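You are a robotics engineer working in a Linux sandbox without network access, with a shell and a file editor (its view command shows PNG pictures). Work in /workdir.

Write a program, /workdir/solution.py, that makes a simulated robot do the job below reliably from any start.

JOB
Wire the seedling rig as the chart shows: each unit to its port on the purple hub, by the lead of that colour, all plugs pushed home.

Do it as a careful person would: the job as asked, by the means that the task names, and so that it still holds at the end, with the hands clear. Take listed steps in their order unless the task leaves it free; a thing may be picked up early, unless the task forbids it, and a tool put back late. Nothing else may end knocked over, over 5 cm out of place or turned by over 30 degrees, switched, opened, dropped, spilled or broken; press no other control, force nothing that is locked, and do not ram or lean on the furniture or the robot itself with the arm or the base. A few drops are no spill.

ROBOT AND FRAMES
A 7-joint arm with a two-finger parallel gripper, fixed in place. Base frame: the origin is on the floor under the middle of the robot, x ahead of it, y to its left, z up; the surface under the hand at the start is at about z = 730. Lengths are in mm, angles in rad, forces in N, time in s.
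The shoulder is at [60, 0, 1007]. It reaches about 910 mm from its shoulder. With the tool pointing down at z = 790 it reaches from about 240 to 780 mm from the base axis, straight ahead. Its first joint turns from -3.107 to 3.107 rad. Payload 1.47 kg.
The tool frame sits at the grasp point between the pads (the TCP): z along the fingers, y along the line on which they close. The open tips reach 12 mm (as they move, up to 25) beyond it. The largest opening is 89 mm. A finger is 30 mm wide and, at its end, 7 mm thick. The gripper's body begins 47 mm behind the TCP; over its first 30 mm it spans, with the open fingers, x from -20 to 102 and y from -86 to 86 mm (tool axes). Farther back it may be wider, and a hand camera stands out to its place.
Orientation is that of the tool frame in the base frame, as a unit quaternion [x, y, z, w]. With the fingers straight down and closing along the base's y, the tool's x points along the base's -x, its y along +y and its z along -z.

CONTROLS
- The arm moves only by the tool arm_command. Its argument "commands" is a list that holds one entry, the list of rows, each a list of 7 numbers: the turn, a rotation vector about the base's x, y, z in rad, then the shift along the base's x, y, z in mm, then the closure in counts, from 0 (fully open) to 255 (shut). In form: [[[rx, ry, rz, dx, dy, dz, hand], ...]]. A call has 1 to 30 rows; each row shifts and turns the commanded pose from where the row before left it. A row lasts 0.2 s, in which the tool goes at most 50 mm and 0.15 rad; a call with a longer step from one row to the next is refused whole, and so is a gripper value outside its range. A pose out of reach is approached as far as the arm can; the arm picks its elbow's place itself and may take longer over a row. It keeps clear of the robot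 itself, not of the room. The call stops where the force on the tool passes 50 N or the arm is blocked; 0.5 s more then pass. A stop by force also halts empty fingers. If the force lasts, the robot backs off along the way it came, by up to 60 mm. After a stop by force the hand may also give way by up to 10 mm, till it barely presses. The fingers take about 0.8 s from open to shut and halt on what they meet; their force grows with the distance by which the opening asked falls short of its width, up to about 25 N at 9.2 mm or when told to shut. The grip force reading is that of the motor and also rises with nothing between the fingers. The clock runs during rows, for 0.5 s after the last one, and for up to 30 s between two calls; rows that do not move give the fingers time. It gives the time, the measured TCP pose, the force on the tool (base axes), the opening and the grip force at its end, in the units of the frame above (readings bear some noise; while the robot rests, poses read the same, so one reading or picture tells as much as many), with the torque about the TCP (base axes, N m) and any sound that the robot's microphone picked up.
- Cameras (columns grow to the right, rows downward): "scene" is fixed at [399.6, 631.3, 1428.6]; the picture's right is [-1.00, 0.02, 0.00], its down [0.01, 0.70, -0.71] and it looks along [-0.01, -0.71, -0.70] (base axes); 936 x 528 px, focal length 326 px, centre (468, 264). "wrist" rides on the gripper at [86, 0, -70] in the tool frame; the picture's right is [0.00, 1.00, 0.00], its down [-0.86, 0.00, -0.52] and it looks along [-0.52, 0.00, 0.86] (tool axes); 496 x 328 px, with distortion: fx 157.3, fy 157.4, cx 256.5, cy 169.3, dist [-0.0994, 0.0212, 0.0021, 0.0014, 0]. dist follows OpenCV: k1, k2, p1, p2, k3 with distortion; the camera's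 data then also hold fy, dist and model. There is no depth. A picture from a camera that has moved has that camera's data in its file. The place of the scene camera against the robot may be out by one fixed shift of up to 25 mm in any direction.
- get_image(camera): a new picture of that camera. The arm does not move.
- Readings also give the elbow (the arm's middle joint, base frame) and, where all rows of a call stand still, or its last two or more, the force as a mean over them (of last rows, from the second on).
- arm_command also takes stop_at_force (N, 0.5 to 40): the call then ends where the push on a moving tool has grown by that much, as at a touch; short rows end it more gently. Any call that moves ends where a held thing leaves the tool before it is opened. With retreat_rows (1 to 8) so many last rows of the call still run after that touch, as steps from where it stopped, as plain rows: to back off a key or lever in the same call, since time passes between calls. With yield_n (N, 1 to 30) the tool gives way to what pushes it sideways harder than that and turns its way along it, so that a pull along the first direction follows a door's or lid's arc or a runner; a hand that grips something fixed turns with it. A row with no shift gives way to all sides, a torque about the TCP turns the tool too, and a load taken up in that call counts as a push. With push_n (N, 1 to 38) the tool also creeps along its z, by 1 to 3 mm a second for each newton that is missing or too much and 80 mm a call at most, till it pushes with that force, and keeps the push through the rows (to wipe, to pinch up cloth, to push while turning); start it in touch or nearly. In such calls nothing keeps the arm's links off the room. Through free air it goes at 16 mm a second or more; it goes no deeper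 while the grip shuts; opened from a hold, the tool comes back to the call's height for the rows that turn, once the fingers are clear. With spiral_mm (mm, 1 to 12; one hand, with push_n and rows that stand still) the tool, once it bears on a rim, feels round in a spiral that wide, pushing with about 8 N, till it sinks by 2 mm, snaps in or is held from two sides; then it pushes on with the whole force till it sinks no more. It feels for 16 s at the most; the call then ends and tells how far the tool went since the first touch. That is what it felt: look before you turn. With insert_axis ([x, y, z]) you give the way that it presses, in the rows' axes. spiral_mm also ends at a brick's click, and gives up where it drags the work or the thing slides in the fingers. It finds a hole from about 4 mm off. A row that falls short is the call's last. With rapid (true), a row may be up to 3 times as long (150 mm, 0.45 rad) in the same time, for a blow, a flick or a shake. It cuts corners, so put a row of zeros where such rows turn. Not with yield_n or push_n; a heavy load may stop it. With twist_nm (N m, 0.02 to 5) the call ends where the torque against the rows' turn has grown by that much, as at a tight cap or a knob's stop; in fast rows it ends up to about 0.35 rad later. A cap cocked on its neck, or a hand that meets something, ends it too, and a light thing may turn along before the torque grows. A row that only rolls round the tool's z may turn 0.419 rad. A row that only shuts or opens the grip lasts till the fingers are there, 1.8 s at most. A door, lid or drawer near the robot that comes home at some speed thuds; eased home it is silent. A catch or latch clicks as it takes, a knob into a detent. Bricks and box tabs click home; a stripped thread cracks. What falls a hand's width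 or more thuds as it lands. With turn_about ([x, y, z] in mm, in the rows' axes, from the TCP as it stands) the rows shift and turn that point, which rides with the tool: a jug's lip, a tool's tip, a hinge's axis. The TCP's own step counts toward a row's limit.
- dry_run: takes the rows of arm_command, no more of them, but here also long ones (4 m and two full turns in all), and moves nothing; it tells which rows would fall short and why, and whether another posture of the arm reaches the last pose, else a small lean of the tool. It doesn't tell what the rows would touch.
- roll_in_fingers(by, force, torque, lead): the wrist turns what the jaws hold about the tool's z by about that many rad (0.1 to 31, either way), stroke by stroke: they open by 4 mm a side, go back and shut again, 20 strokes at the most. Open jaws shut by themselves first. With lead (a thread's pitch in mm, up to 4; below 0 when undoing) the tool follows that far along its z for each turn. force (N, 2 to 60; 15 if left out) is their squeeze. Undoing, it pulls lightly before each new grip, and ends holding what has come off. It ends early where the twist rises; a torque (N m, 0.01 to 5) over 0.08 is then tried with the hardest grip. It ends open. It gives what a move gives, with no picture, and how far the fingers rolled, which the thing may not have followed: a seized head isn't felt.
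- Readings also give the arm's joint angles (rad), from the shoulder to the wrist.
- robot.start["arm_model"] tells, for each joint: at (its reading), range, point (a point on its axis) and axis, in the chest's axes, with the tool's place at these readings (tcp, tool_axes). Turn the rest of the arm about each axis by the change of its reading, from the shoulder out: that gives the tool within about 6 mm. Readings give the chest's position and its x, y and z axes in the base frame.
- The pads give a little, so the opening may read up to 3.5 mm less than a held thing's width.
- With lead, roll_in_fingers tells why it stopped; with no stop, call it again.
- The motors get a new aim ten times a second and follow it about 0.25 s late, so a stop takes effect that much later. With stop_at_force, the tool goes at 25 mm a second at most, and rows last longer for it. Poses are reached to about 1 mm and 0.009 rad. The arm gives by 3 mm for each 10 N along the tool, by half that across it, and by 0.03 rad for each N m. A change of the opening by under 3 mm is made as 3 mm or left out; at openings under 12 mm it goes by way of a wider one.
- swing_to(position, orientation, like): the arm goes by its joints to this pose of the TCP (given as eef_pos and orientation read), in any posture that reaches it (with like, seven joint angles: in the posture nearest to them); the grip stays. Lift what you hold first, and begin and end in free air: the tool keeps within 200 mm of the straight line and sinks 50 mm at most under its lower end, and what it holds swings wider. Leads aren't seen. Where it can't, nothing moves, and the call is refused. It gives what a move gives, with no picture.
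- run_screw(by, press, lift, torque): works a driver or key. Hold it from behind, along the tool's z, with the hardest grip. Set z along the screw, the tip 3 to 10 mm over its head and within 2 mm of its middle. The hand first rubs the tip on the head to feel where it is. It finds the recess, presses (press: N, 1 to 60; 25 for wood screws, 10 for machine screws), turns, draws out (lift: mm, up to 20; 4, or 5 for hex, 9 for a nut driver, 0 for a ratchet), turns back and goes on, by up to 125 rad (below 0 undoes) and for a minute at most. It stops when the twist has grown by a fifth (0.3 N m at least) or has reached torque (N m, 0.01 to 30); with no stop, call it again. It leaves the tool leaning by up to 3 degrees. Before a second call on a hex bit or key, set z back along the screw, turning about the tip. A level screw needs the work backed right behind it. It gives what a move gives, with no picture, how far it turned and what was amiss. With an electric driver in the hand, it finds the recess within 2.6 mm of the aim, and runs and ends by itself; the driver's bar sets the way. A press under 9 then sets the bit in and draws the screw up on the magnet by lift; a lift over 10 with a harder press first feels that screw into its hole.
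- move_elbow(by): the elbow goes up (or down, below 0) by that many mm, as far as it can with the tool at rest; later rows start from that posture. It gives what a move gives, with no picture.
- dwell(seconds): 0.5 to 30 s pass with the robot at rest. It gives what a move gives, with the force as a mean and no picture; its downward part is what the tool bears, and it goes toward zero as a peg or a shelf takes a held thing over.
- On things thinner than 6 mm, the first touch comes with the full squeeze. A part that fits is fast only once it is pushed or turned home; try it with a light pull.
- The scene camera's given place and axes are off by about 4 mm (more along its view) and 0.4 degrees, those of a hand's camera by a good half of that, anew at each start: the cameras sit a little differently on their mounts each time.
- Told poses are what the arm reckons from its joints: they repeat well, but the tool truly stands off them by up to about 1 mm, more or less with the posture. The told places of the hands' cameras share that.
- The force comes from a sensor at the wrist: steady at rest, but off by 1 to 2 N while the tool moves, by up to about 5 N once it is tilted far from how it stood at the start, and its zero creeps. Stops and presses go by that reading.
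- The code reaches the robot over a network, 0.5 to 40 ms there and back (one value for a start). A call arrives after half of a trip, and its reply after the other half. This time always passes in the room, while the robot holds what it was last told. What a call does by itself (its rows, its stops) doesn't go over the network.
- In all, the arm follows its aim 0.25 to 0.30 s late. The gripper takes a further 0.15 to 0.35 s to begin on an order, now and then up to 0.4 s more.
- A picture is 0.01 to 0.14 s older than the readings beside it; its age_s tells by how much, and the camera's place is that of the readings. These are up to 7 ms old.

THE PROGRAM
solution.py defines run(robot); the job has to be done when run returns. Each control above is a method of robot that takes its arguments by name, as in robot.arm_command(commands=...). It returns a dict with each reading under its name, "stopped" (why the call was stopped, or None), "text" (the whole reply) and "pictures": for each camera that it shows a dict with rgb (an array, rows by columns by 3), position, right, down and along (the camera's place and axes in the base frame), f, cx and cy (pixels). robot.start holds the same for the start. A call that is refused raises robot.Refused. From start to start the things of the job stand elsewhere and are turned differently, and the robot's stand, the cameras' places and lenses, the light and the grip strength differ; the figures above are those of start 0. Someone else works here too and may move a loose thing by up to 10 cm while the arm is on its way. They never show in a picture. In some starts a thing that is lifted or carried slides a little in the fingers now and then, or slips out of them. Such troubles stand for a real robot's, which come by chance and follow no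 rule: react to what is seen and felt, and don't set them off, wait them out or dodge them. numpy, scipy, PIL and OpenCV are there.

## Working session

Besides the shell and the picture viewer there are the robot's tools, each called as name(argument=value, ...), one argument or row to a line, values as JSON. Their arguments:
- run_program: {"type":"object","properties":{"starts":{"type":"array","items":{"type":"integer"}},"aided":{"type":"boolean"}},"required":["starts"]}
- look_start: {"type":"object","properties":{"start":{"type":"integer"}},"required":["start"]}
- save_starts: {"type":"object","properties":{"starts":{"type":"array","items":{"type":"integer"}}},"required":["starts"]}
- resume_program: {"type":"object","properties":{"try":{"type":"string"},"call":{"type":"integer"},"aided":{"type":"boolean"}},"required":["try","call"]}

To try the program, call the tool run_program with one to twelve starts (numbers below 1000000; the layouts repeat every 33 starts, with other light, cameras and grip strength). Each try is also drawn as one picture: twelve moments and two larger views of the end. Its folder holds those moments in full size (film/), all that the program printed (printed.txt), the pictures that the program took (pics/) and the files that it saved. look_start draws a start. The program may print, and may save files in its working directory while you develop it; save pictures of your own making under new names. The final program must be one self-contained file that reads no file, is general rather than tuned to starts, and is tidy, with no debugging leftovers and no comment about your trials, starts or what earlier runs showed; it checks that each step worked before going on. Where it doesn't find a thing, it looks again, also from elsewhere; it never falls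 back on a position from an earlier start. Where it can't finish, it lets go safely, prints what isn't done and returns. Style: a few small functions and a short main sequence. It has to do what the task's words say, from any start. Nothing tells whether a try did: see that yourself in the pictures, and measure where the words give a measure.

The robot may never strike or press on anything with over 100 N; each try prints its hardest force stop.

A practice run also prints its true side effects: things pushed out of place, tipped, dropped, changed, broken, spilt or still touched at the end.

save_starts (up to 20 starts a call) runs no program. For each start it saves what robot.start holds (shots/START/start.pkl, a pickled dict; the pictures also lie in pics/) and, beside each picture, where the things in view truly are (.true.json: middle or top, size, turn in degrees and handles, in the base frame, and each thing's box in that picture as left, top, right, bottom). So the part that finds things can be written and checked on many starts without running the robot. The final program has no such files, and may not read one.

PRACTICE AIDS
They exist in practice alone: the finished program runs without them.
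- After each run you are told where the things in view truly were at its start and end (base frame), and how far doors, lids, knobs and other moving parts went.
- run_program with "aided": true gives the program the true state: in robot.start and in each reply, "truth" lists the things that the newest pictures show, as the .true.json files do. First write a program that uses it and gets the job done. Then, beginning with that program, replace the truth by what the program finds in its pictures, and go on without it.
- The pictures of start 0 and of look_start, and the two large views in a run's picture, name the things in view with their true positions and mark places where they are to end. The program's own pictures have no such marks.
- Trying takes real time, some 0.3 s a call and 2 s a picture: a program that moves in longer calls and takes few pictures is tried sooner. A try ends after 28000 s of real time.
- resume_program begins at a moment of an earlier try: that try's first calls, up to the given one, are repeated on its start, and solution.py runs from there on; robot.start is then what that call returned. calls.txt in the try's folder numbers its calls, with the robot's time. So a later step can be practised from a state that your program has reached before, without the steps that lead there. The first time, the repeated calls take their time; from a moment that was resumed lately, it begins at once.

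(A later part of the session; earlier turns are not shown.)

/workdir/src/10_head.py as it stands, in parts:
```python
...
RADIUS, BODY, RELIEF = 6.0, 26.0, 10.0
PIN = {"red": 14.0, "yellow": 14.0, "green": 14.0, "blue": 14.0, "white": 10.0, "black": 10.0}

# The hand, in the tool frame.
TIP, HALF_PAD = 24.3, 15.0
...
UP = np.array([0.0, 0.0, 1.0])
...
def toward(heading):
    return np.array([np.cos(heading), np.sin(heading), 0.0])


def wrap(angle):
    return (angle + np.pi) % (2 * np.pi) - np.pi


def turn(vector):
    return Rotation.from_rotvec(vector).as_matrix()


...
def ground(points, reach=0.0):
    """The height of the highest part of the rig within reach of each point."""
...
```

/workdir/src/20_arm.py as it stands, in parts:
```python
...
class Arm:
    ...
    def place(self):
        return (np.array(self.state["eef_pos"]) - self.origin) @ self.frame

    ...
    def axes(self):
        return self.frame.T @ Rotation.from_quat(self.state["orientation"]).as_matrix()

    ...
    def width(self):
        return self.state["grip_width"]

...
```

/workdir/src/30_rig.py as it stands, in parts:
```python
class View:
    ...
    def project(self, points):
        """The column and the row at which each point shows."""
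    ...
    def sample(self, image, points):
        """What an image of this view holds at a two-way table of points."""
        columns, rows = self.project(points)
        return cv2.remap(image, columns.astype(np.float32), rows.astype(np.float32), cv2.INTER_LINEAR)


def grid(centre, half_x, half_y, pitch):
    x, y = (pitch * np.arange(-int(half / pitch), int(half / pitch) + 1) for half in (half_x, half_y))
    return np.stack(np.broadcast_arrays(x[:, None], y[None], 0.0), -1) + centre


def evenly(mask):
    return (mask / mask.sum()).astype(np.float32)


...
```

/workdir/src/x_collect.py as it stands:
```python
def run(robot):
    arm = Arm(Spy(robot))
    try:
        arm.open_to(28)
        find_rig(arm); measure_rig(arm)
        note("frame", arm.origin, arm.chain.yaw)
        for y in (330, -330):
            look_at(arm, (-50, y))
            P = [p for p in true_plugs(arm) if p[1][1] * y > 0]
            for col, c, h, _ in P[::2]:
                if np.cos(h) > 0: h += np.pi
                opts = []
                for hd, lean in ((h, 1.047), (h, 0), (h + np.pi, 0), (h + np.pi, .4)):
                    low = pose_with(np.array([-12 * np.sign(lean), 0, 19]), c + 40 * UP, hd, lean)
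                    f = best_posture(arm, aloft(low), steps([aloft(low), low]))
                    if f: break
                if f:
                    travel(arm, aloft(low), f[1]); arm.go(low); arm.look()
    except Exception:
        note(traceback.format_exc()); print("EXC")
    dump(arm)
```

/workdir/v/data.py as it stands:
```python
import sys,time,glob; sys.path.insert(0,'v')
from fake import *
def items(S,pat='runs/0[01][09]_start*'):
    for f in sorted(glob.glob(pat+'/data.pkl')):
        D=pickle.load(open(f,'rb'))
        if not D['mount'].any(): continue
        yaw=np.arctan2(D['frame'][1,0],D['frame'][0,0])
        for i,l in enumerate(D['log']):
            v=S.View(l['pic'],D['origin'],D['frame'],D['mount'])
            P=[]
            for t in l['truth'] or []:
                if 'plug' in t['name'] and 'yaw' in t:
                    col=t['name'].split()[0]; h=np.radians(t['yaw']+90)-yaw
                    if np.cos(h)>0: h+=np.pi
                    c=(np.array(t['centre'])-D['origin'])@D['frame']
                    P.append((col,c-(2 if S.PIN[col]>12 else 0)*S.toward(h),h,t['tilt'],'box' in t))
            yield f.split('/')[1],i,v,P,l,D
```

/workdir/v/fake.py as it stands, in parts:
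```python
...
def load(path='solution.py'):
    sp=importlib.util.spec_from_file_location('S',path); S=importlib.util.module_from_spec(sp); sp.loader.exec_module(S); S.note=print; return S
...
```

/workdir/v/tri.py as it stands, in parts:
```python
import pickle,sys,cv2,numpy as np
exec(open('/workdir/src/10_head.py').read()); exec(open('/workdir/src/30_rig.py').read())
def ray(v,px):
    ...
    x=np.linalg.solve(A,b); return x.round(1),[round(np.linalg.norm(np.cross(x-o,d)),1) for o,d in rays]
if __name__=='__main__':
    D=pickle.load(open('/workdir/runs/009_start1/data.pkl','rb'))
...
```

```bash
cd /workdir && cat > src/40_see.py <<'E'
def hidden_by_hand(arm, view, points):
    """Which points lie behind the fingers or the gripper's body in a picture just taken."""
    eye, rays = (view.place - arm.place) @ arm.axes, (points - view.place) @ arm.axes
    hidden = np.zeros(points.shape[:-1], bool)
    for x in (HALF_PAD + 2, 5, -5, -HALF_PAD):
        _, y, z = np.moveaxis(eye + rays * ((x - eye[0]) / np.minimum(rays[..., :1], -1e-3)), -1, 0)
        off = np.abs(y) - arm.width / 2
        hidden |= (z < TIP + 3) & (off > -2) & (off < 13 + 0.75 * (TIP - z)) | (z < -38) & (np.abs(y) < 90)
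    return hidden


def shades(view, points):
    """Red over green, blue over green and lightness at some points, as logarithms."""
    red, green, blue = np.moveaxis(np.log(view.sample(view.rgb, points) + 8), -1, 0)
    return np.stack([red - green, blue - green, (red + green + blue) / 3], -1)


def likeness(arm, view, points, pitch):
    """For each lead, how much (0 to 1) each of the points looks like it; and which points show."""
    seen = shades(view, points) - arm.tint
    shows = (view.sample(np.ones_like(view.rgb[..., 0]), points) > 0.99) & ~hidden_by_hand(arm, view, points)
    light = np.where(shows, seen[..., 2], np.median(seen[shows, 2]) if shows.any() else 0)
    around = cv2.medianBlur((40 * light).astype(np.uint8), 2 * int(26 / pitch) + 1) / 40
    seen[..., 2] -= around
    gaps = {name: np.linalg.norm((seen - look) * (1, 1, 0.5), axis=-1) for name, look in LOOKS.items()}
    maps = {}
    for colour in PIN:
        rival = np.min([gap for name, gap in gaps.items() if name != colour], 0)
        maps[colour] = shows * np.clip(0.5 + (rival - gaps[colour]) / 0.3, 0, 1).astype(np.float32)
    return maps, shows


def outline(pitch, heading):
    """Weights that score a plug lying with its body's middle at the centre and its pin toward a heading."""
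    ahead, aside, _ = np.moveaxis(grid([0, 0, 0], 34, 34, pitch) @ turn(heading * UP), -1, 0)

    def box(back, front, half):
        return np.prod([np.clip(0.5 + gap / pitch, 0, 1)
                        for gap in (ahead - back, front - ahead, half - np.abs(aside))], 0)

    body = box(-BODY / 2, BODY / 2, RADIUS)
    tail = box(-BODY / 2 - RELIEF - 4, -BODY / 2, 3)
    rim = box(-BODY / 2 - RELIEF, BODY / 2 + 6, RADIUS + 5) - body - box(-99, -BODY / 2, 5) * box(-23, 0, 99)
    return 0.8 * evenly(body) + 0.2 * evenly(tail) - evenly(np.maximum(rim, 0))


def spot_plugs(image, points, pitch, headings):
    """The plugs in a map of likeness, best first."""
    scores = np.array([cv2.filter2D(image, -1, outline(pitch, heading), borderType=cv2.BORDER_CONSTANT)
                       for heading in headings])
    best, plugs = scores.max(0), []
    while best.max() > 0.45:
        at = np.unravel_index(best.argmax(), best.shape)
        plugs.append(Plug(points[at], headings[scores[(slice(None), *at)].argmax()], best[at]))
        best[np.linalg.norm(points - points[at], axis=2) < 11] = 0
        best[np.linalg.norm(points - points[at] + 12 * toward(plugs[-1].heading), axis=2) < 11] = 0
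    return plugs
E
cat >> src/10_head.py <<'E'
E
python - <<'E'
s=open('/workdir/src/10_head.py').read()
s=s.replace('''# The hand, in the tool frame.''','''Plug = namedtuple("Plug", "place heading score")

# How things look beside bare bench: red over green, blue over green, lightness (logarithms).
LOOKS = {"red": (0.69, 0.24, -0.3), "yellow": (-0.02, -0.5, 0.0), "green": (-0.8, -0.2, -0.3),
         "blue": (-0.42, 0.77, -0.1), "white": (-0.16, 0.28, 0.35), "black": (-0.12, 0.25, -0.9),
         "bench": (0.0, 0.0, 0.0), "shade": (0.0, 0.0, -0.4), "board": (-0.05, 0.2, -0.15), "hub": (0.03, 0.65, 0.0)}

# The hand, in the tool frame.''')
s=s.replace('''"black": 10.0}

Plug''','''"black": 10.0}
Plug''')
open('/workdir/src/10_head.py','w').write(s)
E
cat src/10_head.py src/20_arm.py src/30_rig.py src/40_see.py src/dev.py src/x_collect.py > solution.py
cat > v/det.py <<'E'
from data import *
import cv2
S=load()
class A: pass
def fake_arm(l,D,tint):
    a=A(); st=l['state']; a.place=(np.array(st['eef_pos'])-D['origin'])@D['frame']; a.axes=D['frame'].T@Rotation.from_quat(st['orientation']).as_matrix(); a.width=st['grip_width']; a.tint=tint; return a
tints={}; tiles=[]; res={}
COL={'red':(0,0,255),'yellow':(0,255,255),'green':(0,255,0),'blue':(255,0,0),'white':(255,255,255),'black':(255,0,255)}
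if __name__=='__main__':
  for run,i,v,P,l,D in items(S):
    if run not in tints:
        tints[run]=np.r_[np.median(S.shades(v,S.grid([-100,0,0],40,300,4)).reshape(-1,3),0)[:2],0]
    arm=fake_arm(l,D,tints[run])
    pitch=1.5
    pts=S.grid([-35,np.clip(v.place[1],-330,370),0],175,225,pitch); pts[...,2]=S.ground(pts)+6
    t=time.time()
    maps,shows=S.likeness(arm,v,pts,pitch)
    shows&=np.linalg.norm((pts-v.place)[...,:2],axis=2)<0.9*v.place[2]
    im=v.sample(v.rgb,pts)[...,::-1].astype(np.uint8).copy(); im[~shows]//=3
    bad=False
    for col in S.PIN:
        free=(S.ground(pts,8)<20)
        F=S.spot_plugs(maps[col]*shows*free,pts,pitch,np.arange(36)*np.pi/18)
        T=[p for p in P if p[0]==col]
        for f in F:
            q=((f.place-pts[0,0])[:2]/pitch)[::-1]; e=q+14*S.toward(f.heading)[:2][::-1]
            cv2.circle(im,tuple(q.astype(int)),3,COL[col],1); cv2.line(im,tuple(q.astype(int)),tuple(e.astype(int)),COL[col],1); cv2.putText(im,f"{f.score*100:.0f}",tuple((q+[6,0]).astype(int)),0,0.35,COL[col])
            d=[np.linalg.norm((f.place-p[1])[:2]) for p in T]
            if len(T)==2 or (d and min(d)<8):
                p=T[int(np.argmin(d))]
                if min(d)<8:
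                    off=(f.place-p[1])@S.turn(p[2]*S.UP); res.setdefault(col,[]).append([f.score,off[0],off[1],np.degrees(S.wrap(f.heading-p[2]))])
                    if abs(res[col][-1][3])>25: bad=True; print(run,i,col,'heading',np.round(res[col][-1],2))
                else: bad=True; print(run,i,col,'false',f.place,round(f.score,2))
        for p in T:
            ix=np.round((p[1]-pts[0,0])[:2]/pitch).astype(int)
            if (ix>12).all() and (ix<np.array(shows.shape)-12).all() and shows[ix[0]-10:ix[0]+11,ix[1]-5:ix[1]+6].all() and not any(np.linalg.norm((f.place-p[1])[:2])<8 for f in F): bad=True; print(run,i,col,'missed',p[1].round())
    cv2.putText(im,f"{run[4:]} {i}",(3,12),0,0.4,(255,0,255)); 
    if bad or ('all' in sys.argv and v.place[1]<-100): tiles.append(im)
  print('time',time.time()-t)
  for k,a in res.items():
    a=np.array(a); print(k,len(a),*[np.percentile(a[:,j],[2,50,98]).round(2) for j in range(4)])
  tiles=tiles[:20]
  while len(tiles)%5: tiles.append(np.zeros_like(tiles[0]))
  if tiles: cv2.imwrite('v/a.png',np.vstack([np.hstack(tiles[i:i+5]) for i in range(0,len(tiles),5)]))
E
time python v/det.py
```

```text
009_start1 0 red false [-66.5        195.75651139   6.        ] 0.7
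009_start1 0 red false [-72.5        173.25651139   6.        ] 0.58
009_start1 0 red false [-63.5        207.75651139   6.        ] 0.51
009_start1 0 red false [-111.5         165.75651139    6.        ] 0.51
009_start1 0 red false [-149.          134.25651139    6.        ] 0.49
009_start1 0 red false [-114.5         126.75651139    6.        ] 0.46
009_start1 0 green false [-39.5        207.75651139  18.        ] 0.6
009_start1 0 green false [  5.5        207.75651139  18.        ] 0.57
009_start1 0 green false [ 41.5        210.75651139  18.        ] 0.56
009_start1 0 green false [ 17.5        207.75651139  18.        ] 0.54
009_start1 0 green false [ 50.5        218.25651139  18.        ] 0.46
009_start1 1 red false [-65.         198.78556008   6.        ] 0.72
009_start1 1 red false [-71.         176.28556008   6.        ] 0.63
009_start1 1 red false [-144.5         173.28556008    6.        ] 0.59
009_start1 1 red false [-120.5         128.28556008    6.        ] 0.58
009_start1 1 red false [-110.          164.28556008    6.        ] 0.54
009_start1 1 red false [-155.          135.78556008    6.        ] 0.52
009_start1 1 red false [-75.5        164.28556008   6.        ] 0.48
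009_start1 1 red false [-60.5        209.28556008   6.        ] 0.46
009_start1 1 green false [ 52.         219.78556008  18.        ] 0.54
009_start1 1 green false [-147.5         218.28556008    6.        ] 0.53
009_start1 1 green false [-111.5         218.28556008    6.        ] 0.52
009_start1 1 green false [ 56.5        222.78556008   6.        ] 0.51
009_start1 1 green false [-24.5        207.78556008  18.        ] 0.48
009_start1 1 green false [-111.5         254.28556008    6.        ] 0.46
009_start1 1 green false [ 28.         207.78556008  18.        ] 0.45
009_start1 1 green false [ -0.5        207.78556008  18.        ] 0.45
009_start1 2 red false [-65.         198.26445024   6.        ] 0.72
009_start1 2 red false [-71.         175.76445024   6.        ] 0.61
009_start1 2 red false [-120.5         127.76445024    6.        ] 0.6
009_start1 2 red false [-113.          165.26445024    6.        ] 0.59
009_start1 2 red false [-155.          136.76445024    6.        ] 0.53
009_start1 2 red false [-147.5         172.76445024    6.        ] 0.52
009_start1 2 red false [-75.5        163.76445024   6.        ] 0.49
009_start1 2 red false [-60.5        208.76445024   6.        ] 0.47
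009_start1 2 green false [ 50.5        219.26445024  18.        ] 0.55
009_start1 2 green false [ 55.         222.26445024   6.        ] 0.53
009_start1 2 green false [  2.5        208.76445024  18.        ] 0.47
009_start1 2 green false [ -9.5        207.26445024  18.        ] 0.46
009_start1 2 green false [-24.5        207.26445024  18.        ] 0.46
009_start1 3 yellow false [-125.         -124.59867007    6.        ] 0.57
009_start1 3 yellow false [-117.5        -175.59867007    6.        ] 0.56
009_start1 3 yellow false [ -18.5        -276.09867007    6.        ] 0.55
009_start1 3 yellow false [  16.         -256.59867007    6.        ] 0.54
009_start1 3 yellow false [ -44.         -253.59867007    6.        ] 0.54
009_start1 3 yellow false [  13.         -288.09867007    6.        ] 0.51
009_start1 3 yellow false [ -95.         -144.09867007    6.        ] 0.5
009_start1 3 yellow false [  -3.5        -241.59867007    6.        ] 0.5
009_start1 3 yellow false [-146.         -154.59867007    6.        ] 0.49
009_start1 3 yellow false [  26.5        -267.09867007    6.        ] 0.49
009_start1 3 yellow false [ -36.5        -262.59867007    6.        ] 0.46
009_start1 4 red false [-69.5       194.0084598   6.       ] 0.53
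009_start1 4 green false [-149.         255.5084598    6.       ] 0.51
009_start1 4 green false [-113.         257.0084598    6.       ] 0.48
009_start1 4 black false [-131.         467.0084598    6.       ] 0.46
009_start1 5 red false [-143.          173.06844288    6.        ] 0.59
009_start1 5 red false [-108.5         164.06844288    6.        ] 0.51
009_start1 5 green heading [   0.51    1.34   -1.96 -171.9 ]
009_start1 6 green heading [  0.55   3.44  -0.79 178.1 ]
009_start1 6 green false [-147.5         255.85206942    6.        ] 0.55
009_start1 6 green false [-113.          260.35206942    6.        ] 0.5
009_start1 7 black heading [  0.53   1.28  -1.17 171.1 ]
009_start1 8 yellow false [ -60.5        -178.12573902    6.        ] 0.61
009_start1 8 yellow false [ -98.         -142.12573902    6.        ] 0.59
009_start1 8 yellow false [-117.5        -173.62573902    6.        ] 0.59
009_start1 8 yellow false [  -6.5        -232.12573902    6.        ] 0.58
009_start1 8 yellow false [ -83.         -154.12573902    6.        ] 0.56
009_start1 8 yellow false [  22.         -256.12573902    6.        ] 0.56
009_start1 8 yellow false [-107.         -184.12573902    6.        ] 0.54
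009_start1 8 yellow false [ -96.5        -191.62573902    6.        ] 0.53
009_start1 8 yellow false [ -74.         -215.62573902    6.        ] 0.5
009_start1 8 yellow false [ -53.         -242.62573902    6.        ] 0.5
009_start1 8 yellow false [ -15.5        -224.62573902    6.        ] 0.48
009_start1 8 yellow false [ -21.5        -278.62573902    6.        ] 0.47
009_start1 8 yellow false [-146.         -152.62573902    6.        ] 0.46
009_start1 8 yellow false [ -18.5        -221.62573902   18.        ] 0.46
009_start1 8 yellow false [ -56.         -190.12573902    6.        ] 0.46
009_start1 8 yellow false [ -42.5        -205.12573902   18.        ] 0.45
009_start1 8 blue false [-119.         -443.62573902    6.        ] 0.55
009_start1 8 blue false [-102.5        -476.62573902    6.        ] 0.51
009_start1 8 blue false [ -71.         -463.12573902    6.        ] 0.51
009_start1 9 yellow false [ -96.5        -144.43625585    6.        ] 0.56
009_start1 9 yellow false [-125.         -121.93625585    6.        ] 0.53
009_start1 9 black false [-207.5        -126.43625585    6.        ] 0.49
009_start1 10 blue false [-120.5 -444.     6. ] 0.53
009_start1 10 blue false [ -89. -429.    6.] 0.52
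009_start2 1 red false [-143.          213.54419385    6.        ] 0.54
009_start2 1 red false [-110.          224.04419385    6.        ] 0.5
009_start2 3 yellow false [ -96.5        -179.90821026    6.        ] 0.55
009_start2 3 yellow false [ -20.         -292.40821026    6.        ] 0.54
009_start2 3 yellow false [-132.5        -181.40821026    6.        ] 0.53
009_start2 3 yellow false [-134.         -143.90821026    6.        ] 0.53
009_start2 3 yellow false [ -98.         -142.40821026    6.        ] 0.52
009_start2 3 yellow false [ -33.5        -266.90821026    6.        ] 0.51
009_start2 3 yellow false [ -63.5        -194.90821026    6.        ] 0.51
009_start2 3 yellow false [ -65.         -275.90821026    6.        ] 0.47
009_start2 3 yellow false [ -44.         -245.90821026    6.        ] 0.45
009_start2 4 yellow false [ -99.5        -141.38598094    6.        ] 0.57
009_start2 4 yellow false [ -65.         -192.38598094    6.        ] 0.53
009_start2 4 yellow false [-129.5        -178.88598094    6.        ] 0.53
009_start2 4 yellow false [-135.5        -142.88598094    6.        ] 0.52
009_start2 4 yellow false [ -35.         -265.88598094    6.        ] 0.51
009_start2 4 yellow false [ -93.5        -178.88598094    6.        ] 0.51
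009_start2 4 yellow false [ -45.5        -244.88598094    6.        ] 0.46
009_start2 5 red false [-146.          213.78426549    6.        ] 0.58
009_start2 5 red false [-156.5         252.78426549    6.        ] 0.54
009_start2 5 red false [-113.          224.28426549    6.        ] 0.53
009_start2 5 red false [-122.          261.78426549    6.        ] 0.53
009_start2 5 green false [-162.5         378.78426549    6.        ] 0.54
009_start2 5 green false [-165.5         339.78426549    6.        ] 0.52
009_start2 5 green false [-126.5         374.28426549    6.        ] 0.51
009_start2 5 green false [-129.5         338.28426549    6.        ] 0.51
009_start2 6 red false [-155.          251.97674616    6.        ] 0.55
009_start2 6 red false [-120.5         260.97674616    6.        ] 0.52
009_start2 7 green false [-161.   377.5    6. ] 0.54
009_start2 7 green false [-125.  376.    6.] 0.48
009_start3 1 red false [-63.5        246.96776626   6.        ] 0.54
009_start3 1 red false [-96.5        234.96776626   6.        ] 0.49
009_start3 1 red false [-53.         251.46776626   6.        ] 0.47
009_start3 3 yellow false [  38.5        -293.12485501    6.        ] 0.59
009_start3 3 yellow false [-111.5        -228.62485501    6.        ] 0.56
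009_start3 3 yellow false [  17.5        -279.62485501    6.        ] 0.51
009_start3 3 yellow false [ -96.5        -234.62485501    6.        ] 0.5
009_start3 3 yellow false [   5.5        -273.62485501    6.        ] 0.49
009_start3 3 yellow false [ -20.         -264.62485501    6.        ] 0.49
009_start3 3 yellow false [-143.         -215.12485501    6.        ] 0.48
009_start3 3 yellow false [ -30.5        -260.12485501    6.        ] 0.47
009_start3 3 yellow false [ -57.5        -249.62485501    6.        ] 0.47
009_start3 3 yellow false [ -41.         -255.62485501    6.        ] 0.46
009_start3 3 yellow false [ -86.         -239.12485501    6.        ] 0.46
009_start3 4 yellow false [  47.5        -304.67857585    6.        ] 0.55
009_start3 4 yellow false [  23.5        -283.67857585    6.        ] 0.53
009_start3 4 yellow false [  13.         -277.67857585    6.        ] 0.52
009_start3 4 yellow false [  -5.         -268.67857585    6.        ] 0.51
009_start3 4 yellow false [ -32.         -259.67857585    6.        ] 0.51
009_start3 5 red false [-104.          271.65358876    6.        ] 0.55
009_start3 5 red false [-96.5        234.15358876   6.        ] 0.54
009_start3 5 red false [-65.         249.15358876   6.        ] 0.52
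009_start3 5 red false [-72.5        286.65358876   6.        ] 0.51
009_start3 5 green false [-162.5         351.15358876    6.        ] 0.54
009_start3 5 green false [-165.5         388.65358876    6.        ] 0.53
009_start3 5 green false [-126.5         348.15358876    6.        ] 0.51
009_start3 5 green false [-129.5         382.65358876    6.        ] 0.5
009_start3 6 red false [-104.          272.63478916    6.        ] 0.63
009_start3 6 red false [-72.5        287.63478916   6.        ] 0.55
009_start3 6 red false [-99.5        233.63478916   6.        ] 0.48
009_start3 6 green false [-126.5         349.13478916    6.        ] 0.52
009_start3 6 green false [-162.5         352.13478916    6.        ] 0.47
009_start3 7 green false [-164.   389.5    6. ] 0.53
009_start3 7 green false [-128.   386.5    6. ] 0.48
009_start3 8 green false [-165.5  389.5    6. ] 0.55
009_start3 8 green false [-162.5  352.     6. ] 0.51
009_start3 8 green false [-126.5  347.5    6. ] 0.51
009_start3 8 green false [-129.5  383.5    6. ] 0.47
009_start3 8 black heading [   0.65    1.64   -1.32 -179.73]
009_start3 8 black false [-59.  422.5   6. ] 0.48
009_start3 8 black false [-204.5  445.     6. ] 0.45
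009_start3 9 yellow false [-129.5        -263.59474012    6.        ] 0.6
009_start3 9 yellow false [-114.5        -229.09474012    6.        ] 0.6
009_start3 9 yellow false [-161.         -248.59474012    6.        ] 0.53
009_start3 9 yellow false [-146.         -214.09474012    6.        ] 0.5
009_start3 9 yellow false [-104.         -233.59474012    6.        ] 0.49
009_start3 9 yellow false [  28.         -332.59474012    6.        ] 0.48
009_start3 9 yellow false [  13.         -281.59474012    6.        ] 0.48
009_start3 9 yellow false [-119.         -268.09474012    6.        ] 0.48
009_start3 9 yellow false [   4.         -325.09474012    6.        ] 0.47
009_start3 9 yellow false [ -92.         -236.59474012    6.        ] 0.47
009_start3 9 yellow false [ -53.         -254.59474012    6.        ] 0.47
009_start3 9 yellow false [ -80.         -245.59474012    6.        ] 0.47
009_start3 9 yellow false [  -5.         -272.59474012    6.        ] 0.47
009_start3 9 yellow false [  41.5        -302.59474012    6.        ] 0.46
009_start3 9 blue false [ -71.         -454.09474012    6.        ] 0.54
009_start3 9 blue false [ -62.         -418.09474012    6.        ] 0.52
009_start3 9 blue false [ -30.5        -433.09474012    6.        ] 0.51
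009_start3 9 blue false [ -41.         -470.59474012    6.        ] 0.46
009_start3 10 yellow false [-141.5        -216.42322656    6.        ] 0.57
009_start3 10 yellow false [-105.5        -232.92322656    6.        ] 0.56
009_start3 10 black false [-206.         -172.92322656    6.        ] 0.47
009_start3 11 yellow false [-104.  -277.5    6. ] 0.57
009_start3 11 yellow false [ -45.5 -309.     6. ] 0.55
009_start3 11 yellow false [ -69.5 -294.     6. ] 0.52
009_start3 11 yellow false [ -81.5 -291.     6. ] 0.51
009_start3 11 blue false [ -62. -420.    6.] 0.58
009_start3 11 blue false [ -30.5 -435.     6. ] 0.54
010_start10 0 yellow false [-111.5        -150.54892264    6.        ] 0.57
010_start10 0 yellow false [ -66.5        -212.04892264    6.        ] 0.57
010_start10 0 yellow false [-116.         -188.04892264    6.        ] 0.51
010_start10 0 yellow false [-147.5        -146.04892264    6.        ] 0.49
010_start10 0 yellow false [ -99.5        -152.04892264    6.        ] 0.49
010_start10 0 yellow false [-152.         -185.04892264    6.        ] 0.46
010_start10 1 yellow false [-123.5        -147.68702033    6.        ] 0.76
010_start10 1 yellow false [ -99.5        -152.18702033    6.        ] 0.52
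010_start10 1 yellow false [ -72.5        -191.18702033    6.        ] 0.46
010_start10 1 yellow false [ -90.5        -159.68702033    6.        ] 0.46
010_start10 2 red false [-92.         269.00786909   6.        ] 0.51
010_start10 3 black false [ 32.5        -71.70307251  18.        ] 0.53
010_start10 4 yellow false [-116.         -148.72474229    6.        ] 0.6
010_start10 4 yellow false [ -69.5        -208.72474229    6.        ] 0.59
010_start10 4 yellow false [-120.5        -186.22474229    6.        ] 0.58
010_start10 4 yellow false [ -32.         -292.72474229    6.        ] 0.56
010_start10 4 yellow false [-152.         -147.22474229    6.        ] 0.53
010_start10 4 yellow false [   1.         -276.22474229    6.        ] 0.5
010_start10 4 yellow false [ -15.5        -258.22474229    6.        ] 0.49
010_start10 4 yellow false [ -26.         -253.72474229    6.        ] 0.49
010_start10 4 yellow false [-105.5        -153.22474229    6.        ] 0.49
010_start10 4 yellow false [ -74.         -198.22474229    6.        ] 0.49
010_start10 4 yellow false [ -57.5        -249.22474229    6.        ] 0.49
010_start10 4 yellow false [-156.5        -184.72474229    6.        ] 0.48
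010_start10 4 yellow false [ -48.5        -271.72474229    6.        ] 0.48
010_start10 4 yellow false [-108.5        -189.22474229    6.        ] 0.47
< truncated lines 211-443 >
...    -208.15376717    6.        ] 0.51
010_start6 5 yellow false [-107.         -167.65376717    6.        ] 0.5
010_start6 5 yellow false [   5.5        -274.15376717    6.        ] 0.5
010_start6 5 yellow false [-152.         -146.65376717    6.        ] 0.5
010_start6 5 yellow false [  10.         -290.65376717    6.        ] 0.48
010_start6 5 yellow false [ -98.         -175.15376717    6.        ] 0.47
010_start6 5 yellow false [ -89.         -182.65376717    6.        ] 0.46
010_start6 6 red false [-119.          181.42064571    6.        ] 0.55
010_start6 6 red false [-144.5         134.92064571    6.        ] 0.54
010_start6 6 red false [-153.5         173.92064571    6.        ] 0.53
010_start6 6 red false [-111.5         145.42064571    6.        ] 0.52
010_start6 6 green false [  2.5        364.42064571   6.        ] 0.52
010_start6 6 green false [-18.5        332.92064571   6.        ] 0.5
010_start6 6 green false [ 32.5        344.92064571   6.        ] 0.5
010_start6 6 green false [ 11.5        313.42064571   6.        ] 0.49
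010_start6 7 red heading [   0.64    0.84   -0.33 -180.  ]
010_start6 7 red false [-117.5         182.35361887    6.        ] 0.56
010_start6 7 red false [-152.          174.85361887    6.        ] 0.56
010_start6 8 green false [  2.5        364.44778676   6.        ] 0.59
010_start6 8 green false [ 32.5        344.94778676   6.        ] 0.51
010_start6 10 yellow false [ -54.5        -230.58865535    6.        ] 0.73
010_start6 10 yellow false [ -42.5        -245.58865535    6.        ] 0.61
010_start6 10 yellow false [-134.         -194.58865535    6.        ] 0.6
010_start6 10 yellow false [-120.5        -160.08865535    6.        ] 0.59
010_start6 10 yellow false [ -72.5        -215.58865535    6.        ] 0.58
010_start6 10 yellow false [-104.         -169.08865535    6.        ] 0.57
010_start6 10 yellow false [-104.         -206.58865535    6.        ] 0.55
010_start6 10 yellow false [ -95.         -178.08865535    6.        ] 0.55
010_start6 10 yellow false [ -36.5        -256.08865535    6.        ] 0.52
010_start6 10 yellow false [ -87.5        -187.08865535    6.        ] 0.51
010_start6 10 yellow false [ -83.         -211.08865535    6.        ] 0.51
010_start6 10 yellow false [ -11.         -263.58865535    6.        ] 0.47
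010_start6 10 yellow false [  -9.5        -299.58865535    6.        ] 0.45
010_start6 10 blue false [ -66.5        -476.58865535    6.        ] 0.56
010_start6 10 blue false [ -59.         -442.08865535    6.        ] 0.52
010_start6 10 blue false [ -24.5        -449.58865535    6.        ] 0.46
010_start6 10 blue false [ -33.5        -487.08865535    6.        ] 0.45
010_start6 11 yellow false [-119.         -161.98638684    6.        ] 0.58
010_start6 11 yellow false [-150.5        -146.98638684    6.        ] 0.55
010_start6 11 yellow false [-108.5        -166.48638684    6.        ] 0.51
010_start6 12 blue heading [  0.65  -0.27   0.53 175.  ]
010_start6 12 blue false [ -26.  -448.5    6. ] 0.55
010_start6 12 blue false [ -59.  -439.5    6. ] 0.54
010_start7 2 red false [-86.         244.20994302   6.        ] 0.53
010_start7 2 red false [-119.          232.20994302    6.        ] 0.51
010_start7 2 red false [ 49.         298.20994302   6.        ] 0.48
010_start7 2 red false [-75.5        248.70994302   6.        ] 0.47
010_start7 3 red false [ 50.5        300.00668861   6.        ] 0.45
010_start7 4 yellow false [  40.        -267.5553599    6.       ] 0.57
010_start7 4 yellow false [  62.5       -273.5553599    6.       ] 0.52
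010_start7 4 yellow false [  74.5       -273.5553599    6.       ] 0.45
010_start7 5 yellow false [  11.5        -300.31619686    6.        ] 0.77
010_start7 5 yellow false [ 127.         -280.81619686    6.        ] 0.64
010_start7 5 yellow false [  76.         -309.31619686    6.        ] 0.64
010_start7 5 yellow false [  49.         -306.31619686    6.        ] 0.62
010_start7 5 yellow false [  41.5        -268.81619686    6.        ] 0.6
010_start7 5 yellow false [  98.5        -277.81619686    6.        ] 0.57
010_start7 5 yellow false [  70.         -273.31619686    6.        ] 0.56
010_start7 5 yellow false [  88.         -310.81619686    6.        ] 0.55
010_start7 5 yellow false [  -6.5        -261.31619686    6.        ] 0.47
010_start7 6 red false [-120.5         231.38461233    6.        ] 0.55
010_start7 6 red false [-137.          265.88461233    6.        ] 0.53
010_start7 6 red false [-89.         244.88461233   6.        ] 0.52
010_start7 6 red false [-105.5         280.88461233    6.        ] 0.52
010_start7 6 green false [-30.5        343.88461233   6.        ] 0.53
010_start7 6 green false [-17.         381.38461233   6.        ] 0.51
010_start7 6 green false [  4.         334.88461233   6.        ] 0.45
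010_start7 6 black missed [-83. 389.   6.]
010_start7 7 red false [-135.5         266.76490146    6.        ] 0.6
010_start7 7 red false [-104.          281.76490146    6.        ] 0.53
010_start7 8 green false [-18.5 380.5   6. ] 0.6
010_start7 8 green false [ 14.5 368.5   6. ] 0.54
010_start7 10 yellow false [  26.5        -269.13621953    6.        ] 0.66
010_start7 10 yellow false [  97.         -317.13621953    6.        ] 0.61
010_start7 10 yellow false [ 121.         -282.63621953    6.        ] 0.6
010_start7 10 yellow false [  26.5        -305.13621953    6.        ] 0.57
010_start7 10 yellow false [  73.         -312.63621953    6.        ] 0.57
010_start7 10 yellow false [  50.5        -272.13621953    6.        ] 0.55
010_start7 10 yellow false [ 121.         -321.63621953    6.        ] 0.55
010_start7 10 yellow false [  77.5        -278.13621953    6.        ] 0.54
010_start7 10 yellow false [  91.         -281.13621953    6.        ] 0.53
010_start7 10 yellow false [  38.5        -306.63621953    6.        ] 0.52
010_start7 10 yellow false [  56.5        -309.63621953    6.        ] 0.52
010_start7 10 yellow false [  -9.5        -300.63621953    6.        ] 0.49
010_start7 10 blue false [ -11.         -470.13621953    6.        ] 0.55
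010_start7 10 blue false [ -33.5        -441.63621953    6.        ] 0.54
010_start7 10 blue false [  16.         -447.63621953    6.        ] 0.48
010_start7 11 yellow heading [  0.55   2.85   0.41 167.1 ]
010_start7 11 yellow false [  28.         -270.24582437    6.        ] 0.54
010_start7 11 yellow false [  -6.5        -262.74582437    6.        ] 0.49
010_start7 12 blue false [ -35. -441.    6.] 0.58
010_start7 12 blue false [  -8.  -418.5    6. ] 0.49
010_start8 2 red false [ 23.5        257.21709838   6.        ] 0.58
010_start8 2 red false [ 41.5        288.71709838   6.        ] 0.55
010_start8 2 red false [ -8.         270.71709838   6.        ] 0.51
010_start8 2 red false [ 10.         305.21709838   6.        ] 0.5
010_start8 2 red false [ 32.5        249.71709838   6.        ] 0.5
010_start8 2 red false [ 53.5        284.21709838   6.        ] 0.47
010_start8 2 red false [ 43.         243.71709838   6.        ] 0.46
010_start8 3 red false [ 23.5        256.89414434   6.        ] 0.57
010_start8 3 red false [ 40.         289.89414434   6.        ] 0.57
010_start8 3 red false [ -8.         271.89414434   6.        ] 0.52
010_start8 3 red false [ 32.5        249.39414434   6.        ] 0.48
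010_start8 3 red false [ 50.5        285.39414434   6.        ] 0.48
010_start8 3 red false [  8.5        306.39414434   6.        ] 0.46
010_start8 4 yellow false [-140.         -223.99139978    6.        ] 0.76
010_start8 4 yellow false [-114.5        -252.49139978    6.        ] 0.67
010_start8 4 yellow false [-125.         -256.99139978    6.        ] 0.52
010_start8 4 yellow false [  47.5        -255.49139978    6.        ] 0.5
010_start8 4 yellow false [ -11.         -256.99139978    6.        ] 0.49
010_start8 4 yellow false [  22.         -264.49139978    6.        ] 0.49
010_start8 4 yellow false [ -26.         -252.49139978    6.        ] 0.47
010_start8 4 yellow false [ -92.         -241.99139978    6.        ] 0.47
010_start8 4 yellow false [ -47.         -241.99139978    6.        ] 0.47
010_start8 4 yellow false [-117.5        -213.49139978    6.        ] 0.46
010_start8 4 yellow false [ -59.         -240.49139978    6.        ] 0.46
010_start8 5 yellow false [  47.5       -255.6022267    6.       ] 0.5
010_start8 5 yellow false [   7.        -264.6022267    6.       ] 0.49
010_start8 5 yellow false [ -69.5       -237.6022267    6.       ] 0.49
010_start8 5 yellow false [ -15.5       -255.6022267    6.       ] 0.49
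010_start8 5 yellow false [ -96.5       -212.1022267    6.       ] 0.49
010_start8 5 yellow false [  19.        -264.6022267    6.       ] 0.48
010_start8 5 yellow false [ -27.5       -248.1022267    6.       ] 0.48
010_start8 5 yellow false [ -44.        -243.6022267    6.       ] 0.46
010_start8 5 yellow false [ -71.        -218.1022267    6.       ] 0.46
010_start8 6 red false [ -5.         271.50055584   6.        ] 0.56
010_start8 6 red false [ 41.5        291.00055584   6.        ] 0.54
010_start8 6 red false [ 10.         306.00055584   6.        ] 0.52
010_start8 6 red false [ 26.5        256.50055584   6.        ] 0.5
010_start8 6 green false [-149.          315.00055584    6.        ] 0.53
010_start8 6 green false [-128.          355.50055584    6.        ] 0.53
010_start8 6 green false [-113.          318.00055584    6.        ] 0.49
010_start8 6 black false [-206.          322.50055584    6.        ] 0.47
010_start8 7 red false [ 41.5        291.27568745   6.        ] 0.58
010_start8 7 red heading [  0.57   2.78  -1.   177.11]
010_start8 7 red false [ 10.         304.77568745   6.        ] 0.53
010_start8 7 green false [-114.5         318.27568745    6.        ] 0.46
010_start8 8 green false [-117.5         356.50638173    6.        ] 0.53
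010_start8 8 green false [-153.5         353.50638173    6.        ] 0.53
010_start8 9 black heading [  0.57  -1.17  -1.62 175.11]
010_start8 9 black false [-143.   476.5    6. ] 0.47
010_start8 10 yellow false [-125. -258.    6.] 0.82
010_start8 10 yellow false [-144.5 -226.5    6. ] 0.81
010_start8 10 yellow false [ -42.5 -228.     6. ] 0.65
010_start8 10 yellow false [  13. -228.    6.] 0.64
010_start8 10 yellow false [ -54.5 -226.5    6. ] 0.59
010_start8 10 yellow false [   1. -231.    6.] 0.59
010_start8 10 yellow false [ -18.5 -232.5    6. ] 0.58
010_start8 10 yellow false [  37. -231.    6.] 0.57
010_start8 10 yellow false [ -66.5 -225.     6. ] 0.52
010_start8 10 yellow false [-122. -216.    6.] 0.51
010_start8 10 yellow false [-104. -246.    6.] 0.5
010_start8 10 yellow false [ -92.  -217.5    6. ] 0.49
010_start8 10 yellow false [  49. -246.    6.] 0.49
010_start8 10 yellow false [ -92. -243.    6.] 0.47
010_start8 10 yellow false [ -78.5 -223.5    6. ] 0.47
010_start8 10 yellow false [  44.5 -259.5    6. ] 0.47
010_start8 10 yellow false [  19.  -268.5    6. ] 0.46
010_start8 10 yellow false [   1. -267.    6.] 0.45
010_start8 10 blue false [-158.  -325.5    6. ] 0.5
010_start8 10 blue false [-122. -324.    6.] 0.46
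010_start8 11 yellow false [-137.         -218.34511482    6.        ] 0.55
010_start8 11 yellow false [-167.         -239.34511482    6.        ] 0.54
010_start8 11 blue false [-122.         -321.84511482    6.        ] 0.53
010_start8 11 blue false [-158.         -324.84511482    6.        ] 0.52
010_start8 11 blue false [-155.         -363.84511482    6.        ] 0.5
010_start8 11 blue false [-119.         -362.34511482    6.        ] 0.48
010_start8 12 blue false [-158.         -323.66235414    6.        ] 0.56
010_start8 12 blue false [-122.         -323.66235414    6.        ] 0.54
010_start9 3 black false [ 32.5        -94.60888797  18.        ] 0.46
010_start9 4 yellow false [  86.5        -245.25598343    6.        ] 0.6
010_start9 4 yellow false [  73.         -290.25598343    6.        ] 0.59
010_start9 4 yellow false [  61.         -254.25598343    6.        ] 0.59
010_start9 4 yellow false [ 125.5        -234.75598343    6.        ] 0.58
010_start9 4 yellow false [  97.         -240.75598343    6.        ] 0.58
010_start9 4 yellow false [  83.5        -285.75598343    6.        ] 0.53
010_start9 4 yellow false [  28.         -267.75598343    6.        ] 0.46
010_start9 5 yellow false [  92.5        -284.06244726    6.        ] 0.67
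010_start9 5 yellow false [ 127.         -275.06244726    6.        ] 0.66
010_start9 5 yellow false [ 103.         -279.56244726    6.        ] 0.66
010_start9 5 yellow false [  85.         -246.56244726    6.        ] 0.63
010_start9 5 yellow false [  95.5        -242.06244726    6.        ] 0.6
010_start9 5 yellow false [  61.         -255.56244726    6.        ] 0.6
010_start9 5 yellow false [ 127.         -236.06244726    6.        ] 0.56
010_start9 6 red false [-167.          257.53099016    6.        ] 0.56
010_start9 6 red false [-167.          295.03099016    6.        ] 0.54
010_start9 6 red false [-131.          257.53099016    6.        ] 0.51
010_start9 6 red false [-131.          295.03099016    6.        ] 0.5
010_start9 6 green false [-116.          371.53099016    6.        ] 0.54
010_start9 6 green false [-116.          334.03099016    6.        ] 0.52
010_start9 6 black missed [-34. 472.   7.]
010_start9 6 black missed [-44. 434.   7.]
010_start9 7 red heading [5.8000e-01 6.0000e-01 3.0000e-02 1.7102e+02]
010_start9 7 red false [-167.          295.02837396    6.        ] 0.54
010_start9 7 red false [-131.          295.02837396    6.        ] 0.51
010_start9 8 red false [-165.5         296.55113921    6.        ] 0.52
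010_start9 8 red false [-167.          257.55113921    6.        ] 0.5
010_start9 8 red false [-129.5         295.05113921    6.        ] 0.5
010_start9 8 green heading [  0.61   0.46  -1.54 177.02]
010_start9 8 green false [-117.5         371.55113921    6.        ] 0.52
010_start9 8 green false [-81.5        371.55113921   6.        ] 0.47
010_start9 9 black false [-45.5 478.    6. ] 0.46
010_start9 10 yellow false [  28.  -268.5    6. ] 0.47
010_start9 10 blue false [ -92.  -463.5    6. ] 0.52
010_start9 10 blue false [ -84.5 -426.     6. ] 0.52
010_start9 10 blue false [ -57.5 -471.     6. ] 0.47
010_start9 11 yellow false [  59.5        -255.77494943    6.        ] 0.64
010_start9 11 yellow false [  26.5        -269.27494943    6.        ] 0.5
010_start9 11 yellow false [  37.         -303.77494943    6.        ] 0.46
010_start9 12 blue false [ -84.5 -426.     6. ] 0.54
time 0.8760411739349365
red 66 [0.57 0.86 0.9 ] [-4.58  1.08  4.53] [-2.07 -0.26  1.17] [ -4.85  -2.06 123.02]
green 42 [0.48 0.84 0.88] [-1.35  1.4   6.72] [-2.4  -0.68  1.08] [-39.19  -0.52 177.21]
yellow 57 [0.51 0.79 0.88] [-4.39  1.43  5.81] [-4.06 -0.48  1.5 ] [-10.73  -1.97  21.1 ]
black 24 [0.46 0.57 0.7 ] [-1.26  1.46  5.05] [-1.66 -0.86  0.85] [-157.24    1.55  178.52]
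blue 33 [0.55 0.83 0.88] [-1.68  0.42  3.79] [-1.72 -0.67  0.47] [-6.3400e+00  1.0000e-01  1.7501e+02]
real	1m47.523s
user	1m47.518s
sys	0m0.092s
```

View /workdir/v/a.png

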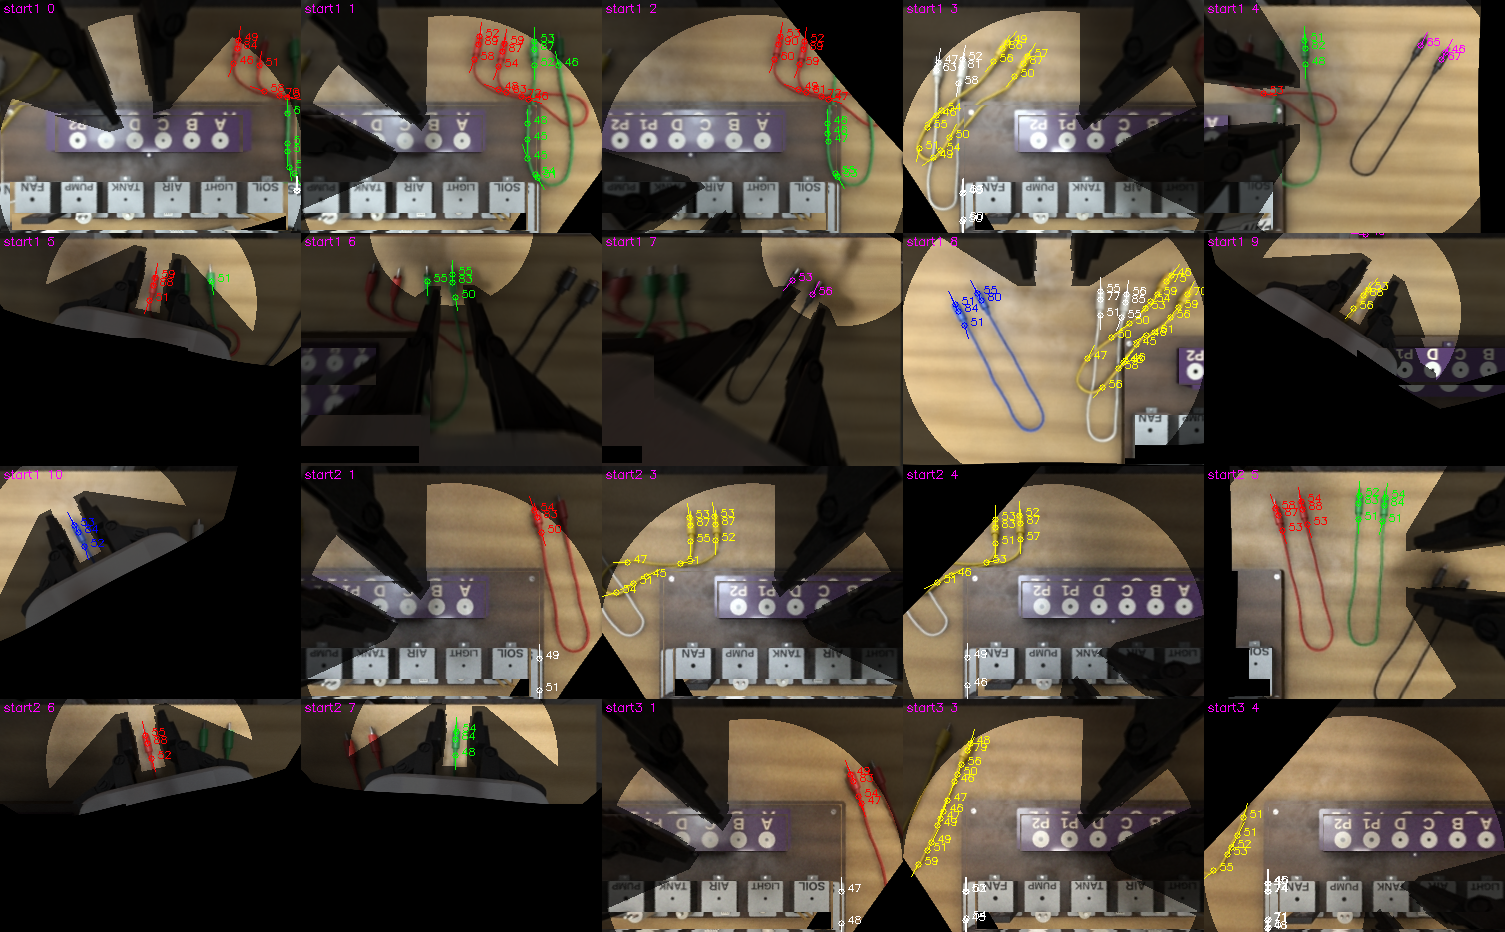

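```bash
cd /workdir && cat > v/zoom.py <<'E'
from data import *
import cv2
S=load(); tiles=[]
for run,i,v,P,l,D in items(S):
    for col,c,h,tilt,box in P:
        if col not in sys.argv[1:] or np.linalg.norm(c-v.place)>290: continue
        cc,rr=v.project(c)
        if not(20<cc<475 and 15<rr<250): continue
        pts=S.grid([-4,0,0],44,20,0.4)@S.turn(h*S.UP).T+c
        im=v.sample(v.rgb,pts)[...,::-1].astype(np.uint8).copy()
        cv2.putText(im,f"{run[9:]}/{i} {np.linalg.norm(c-v.place):.0f}",(1,10),0,0.35,(255,0,255))
        for a in (-13,13): cv2.line(im,(20,int((a+48)/.4)),(28,int((a+48)/.4)),(0,255,0))
        tiles.append(im)
tiles=tiles[:45]
while len(tiles)%15: tiles.append(np.zeros_like(tiles[0]))
cv2.imwrite('v/a.png',np.vstack([np.hstack(tiles[i:i+15]) for i in range(0,len(tiles),15)]))
E
python v/zoom.py black white
```

```text
(no output)
```

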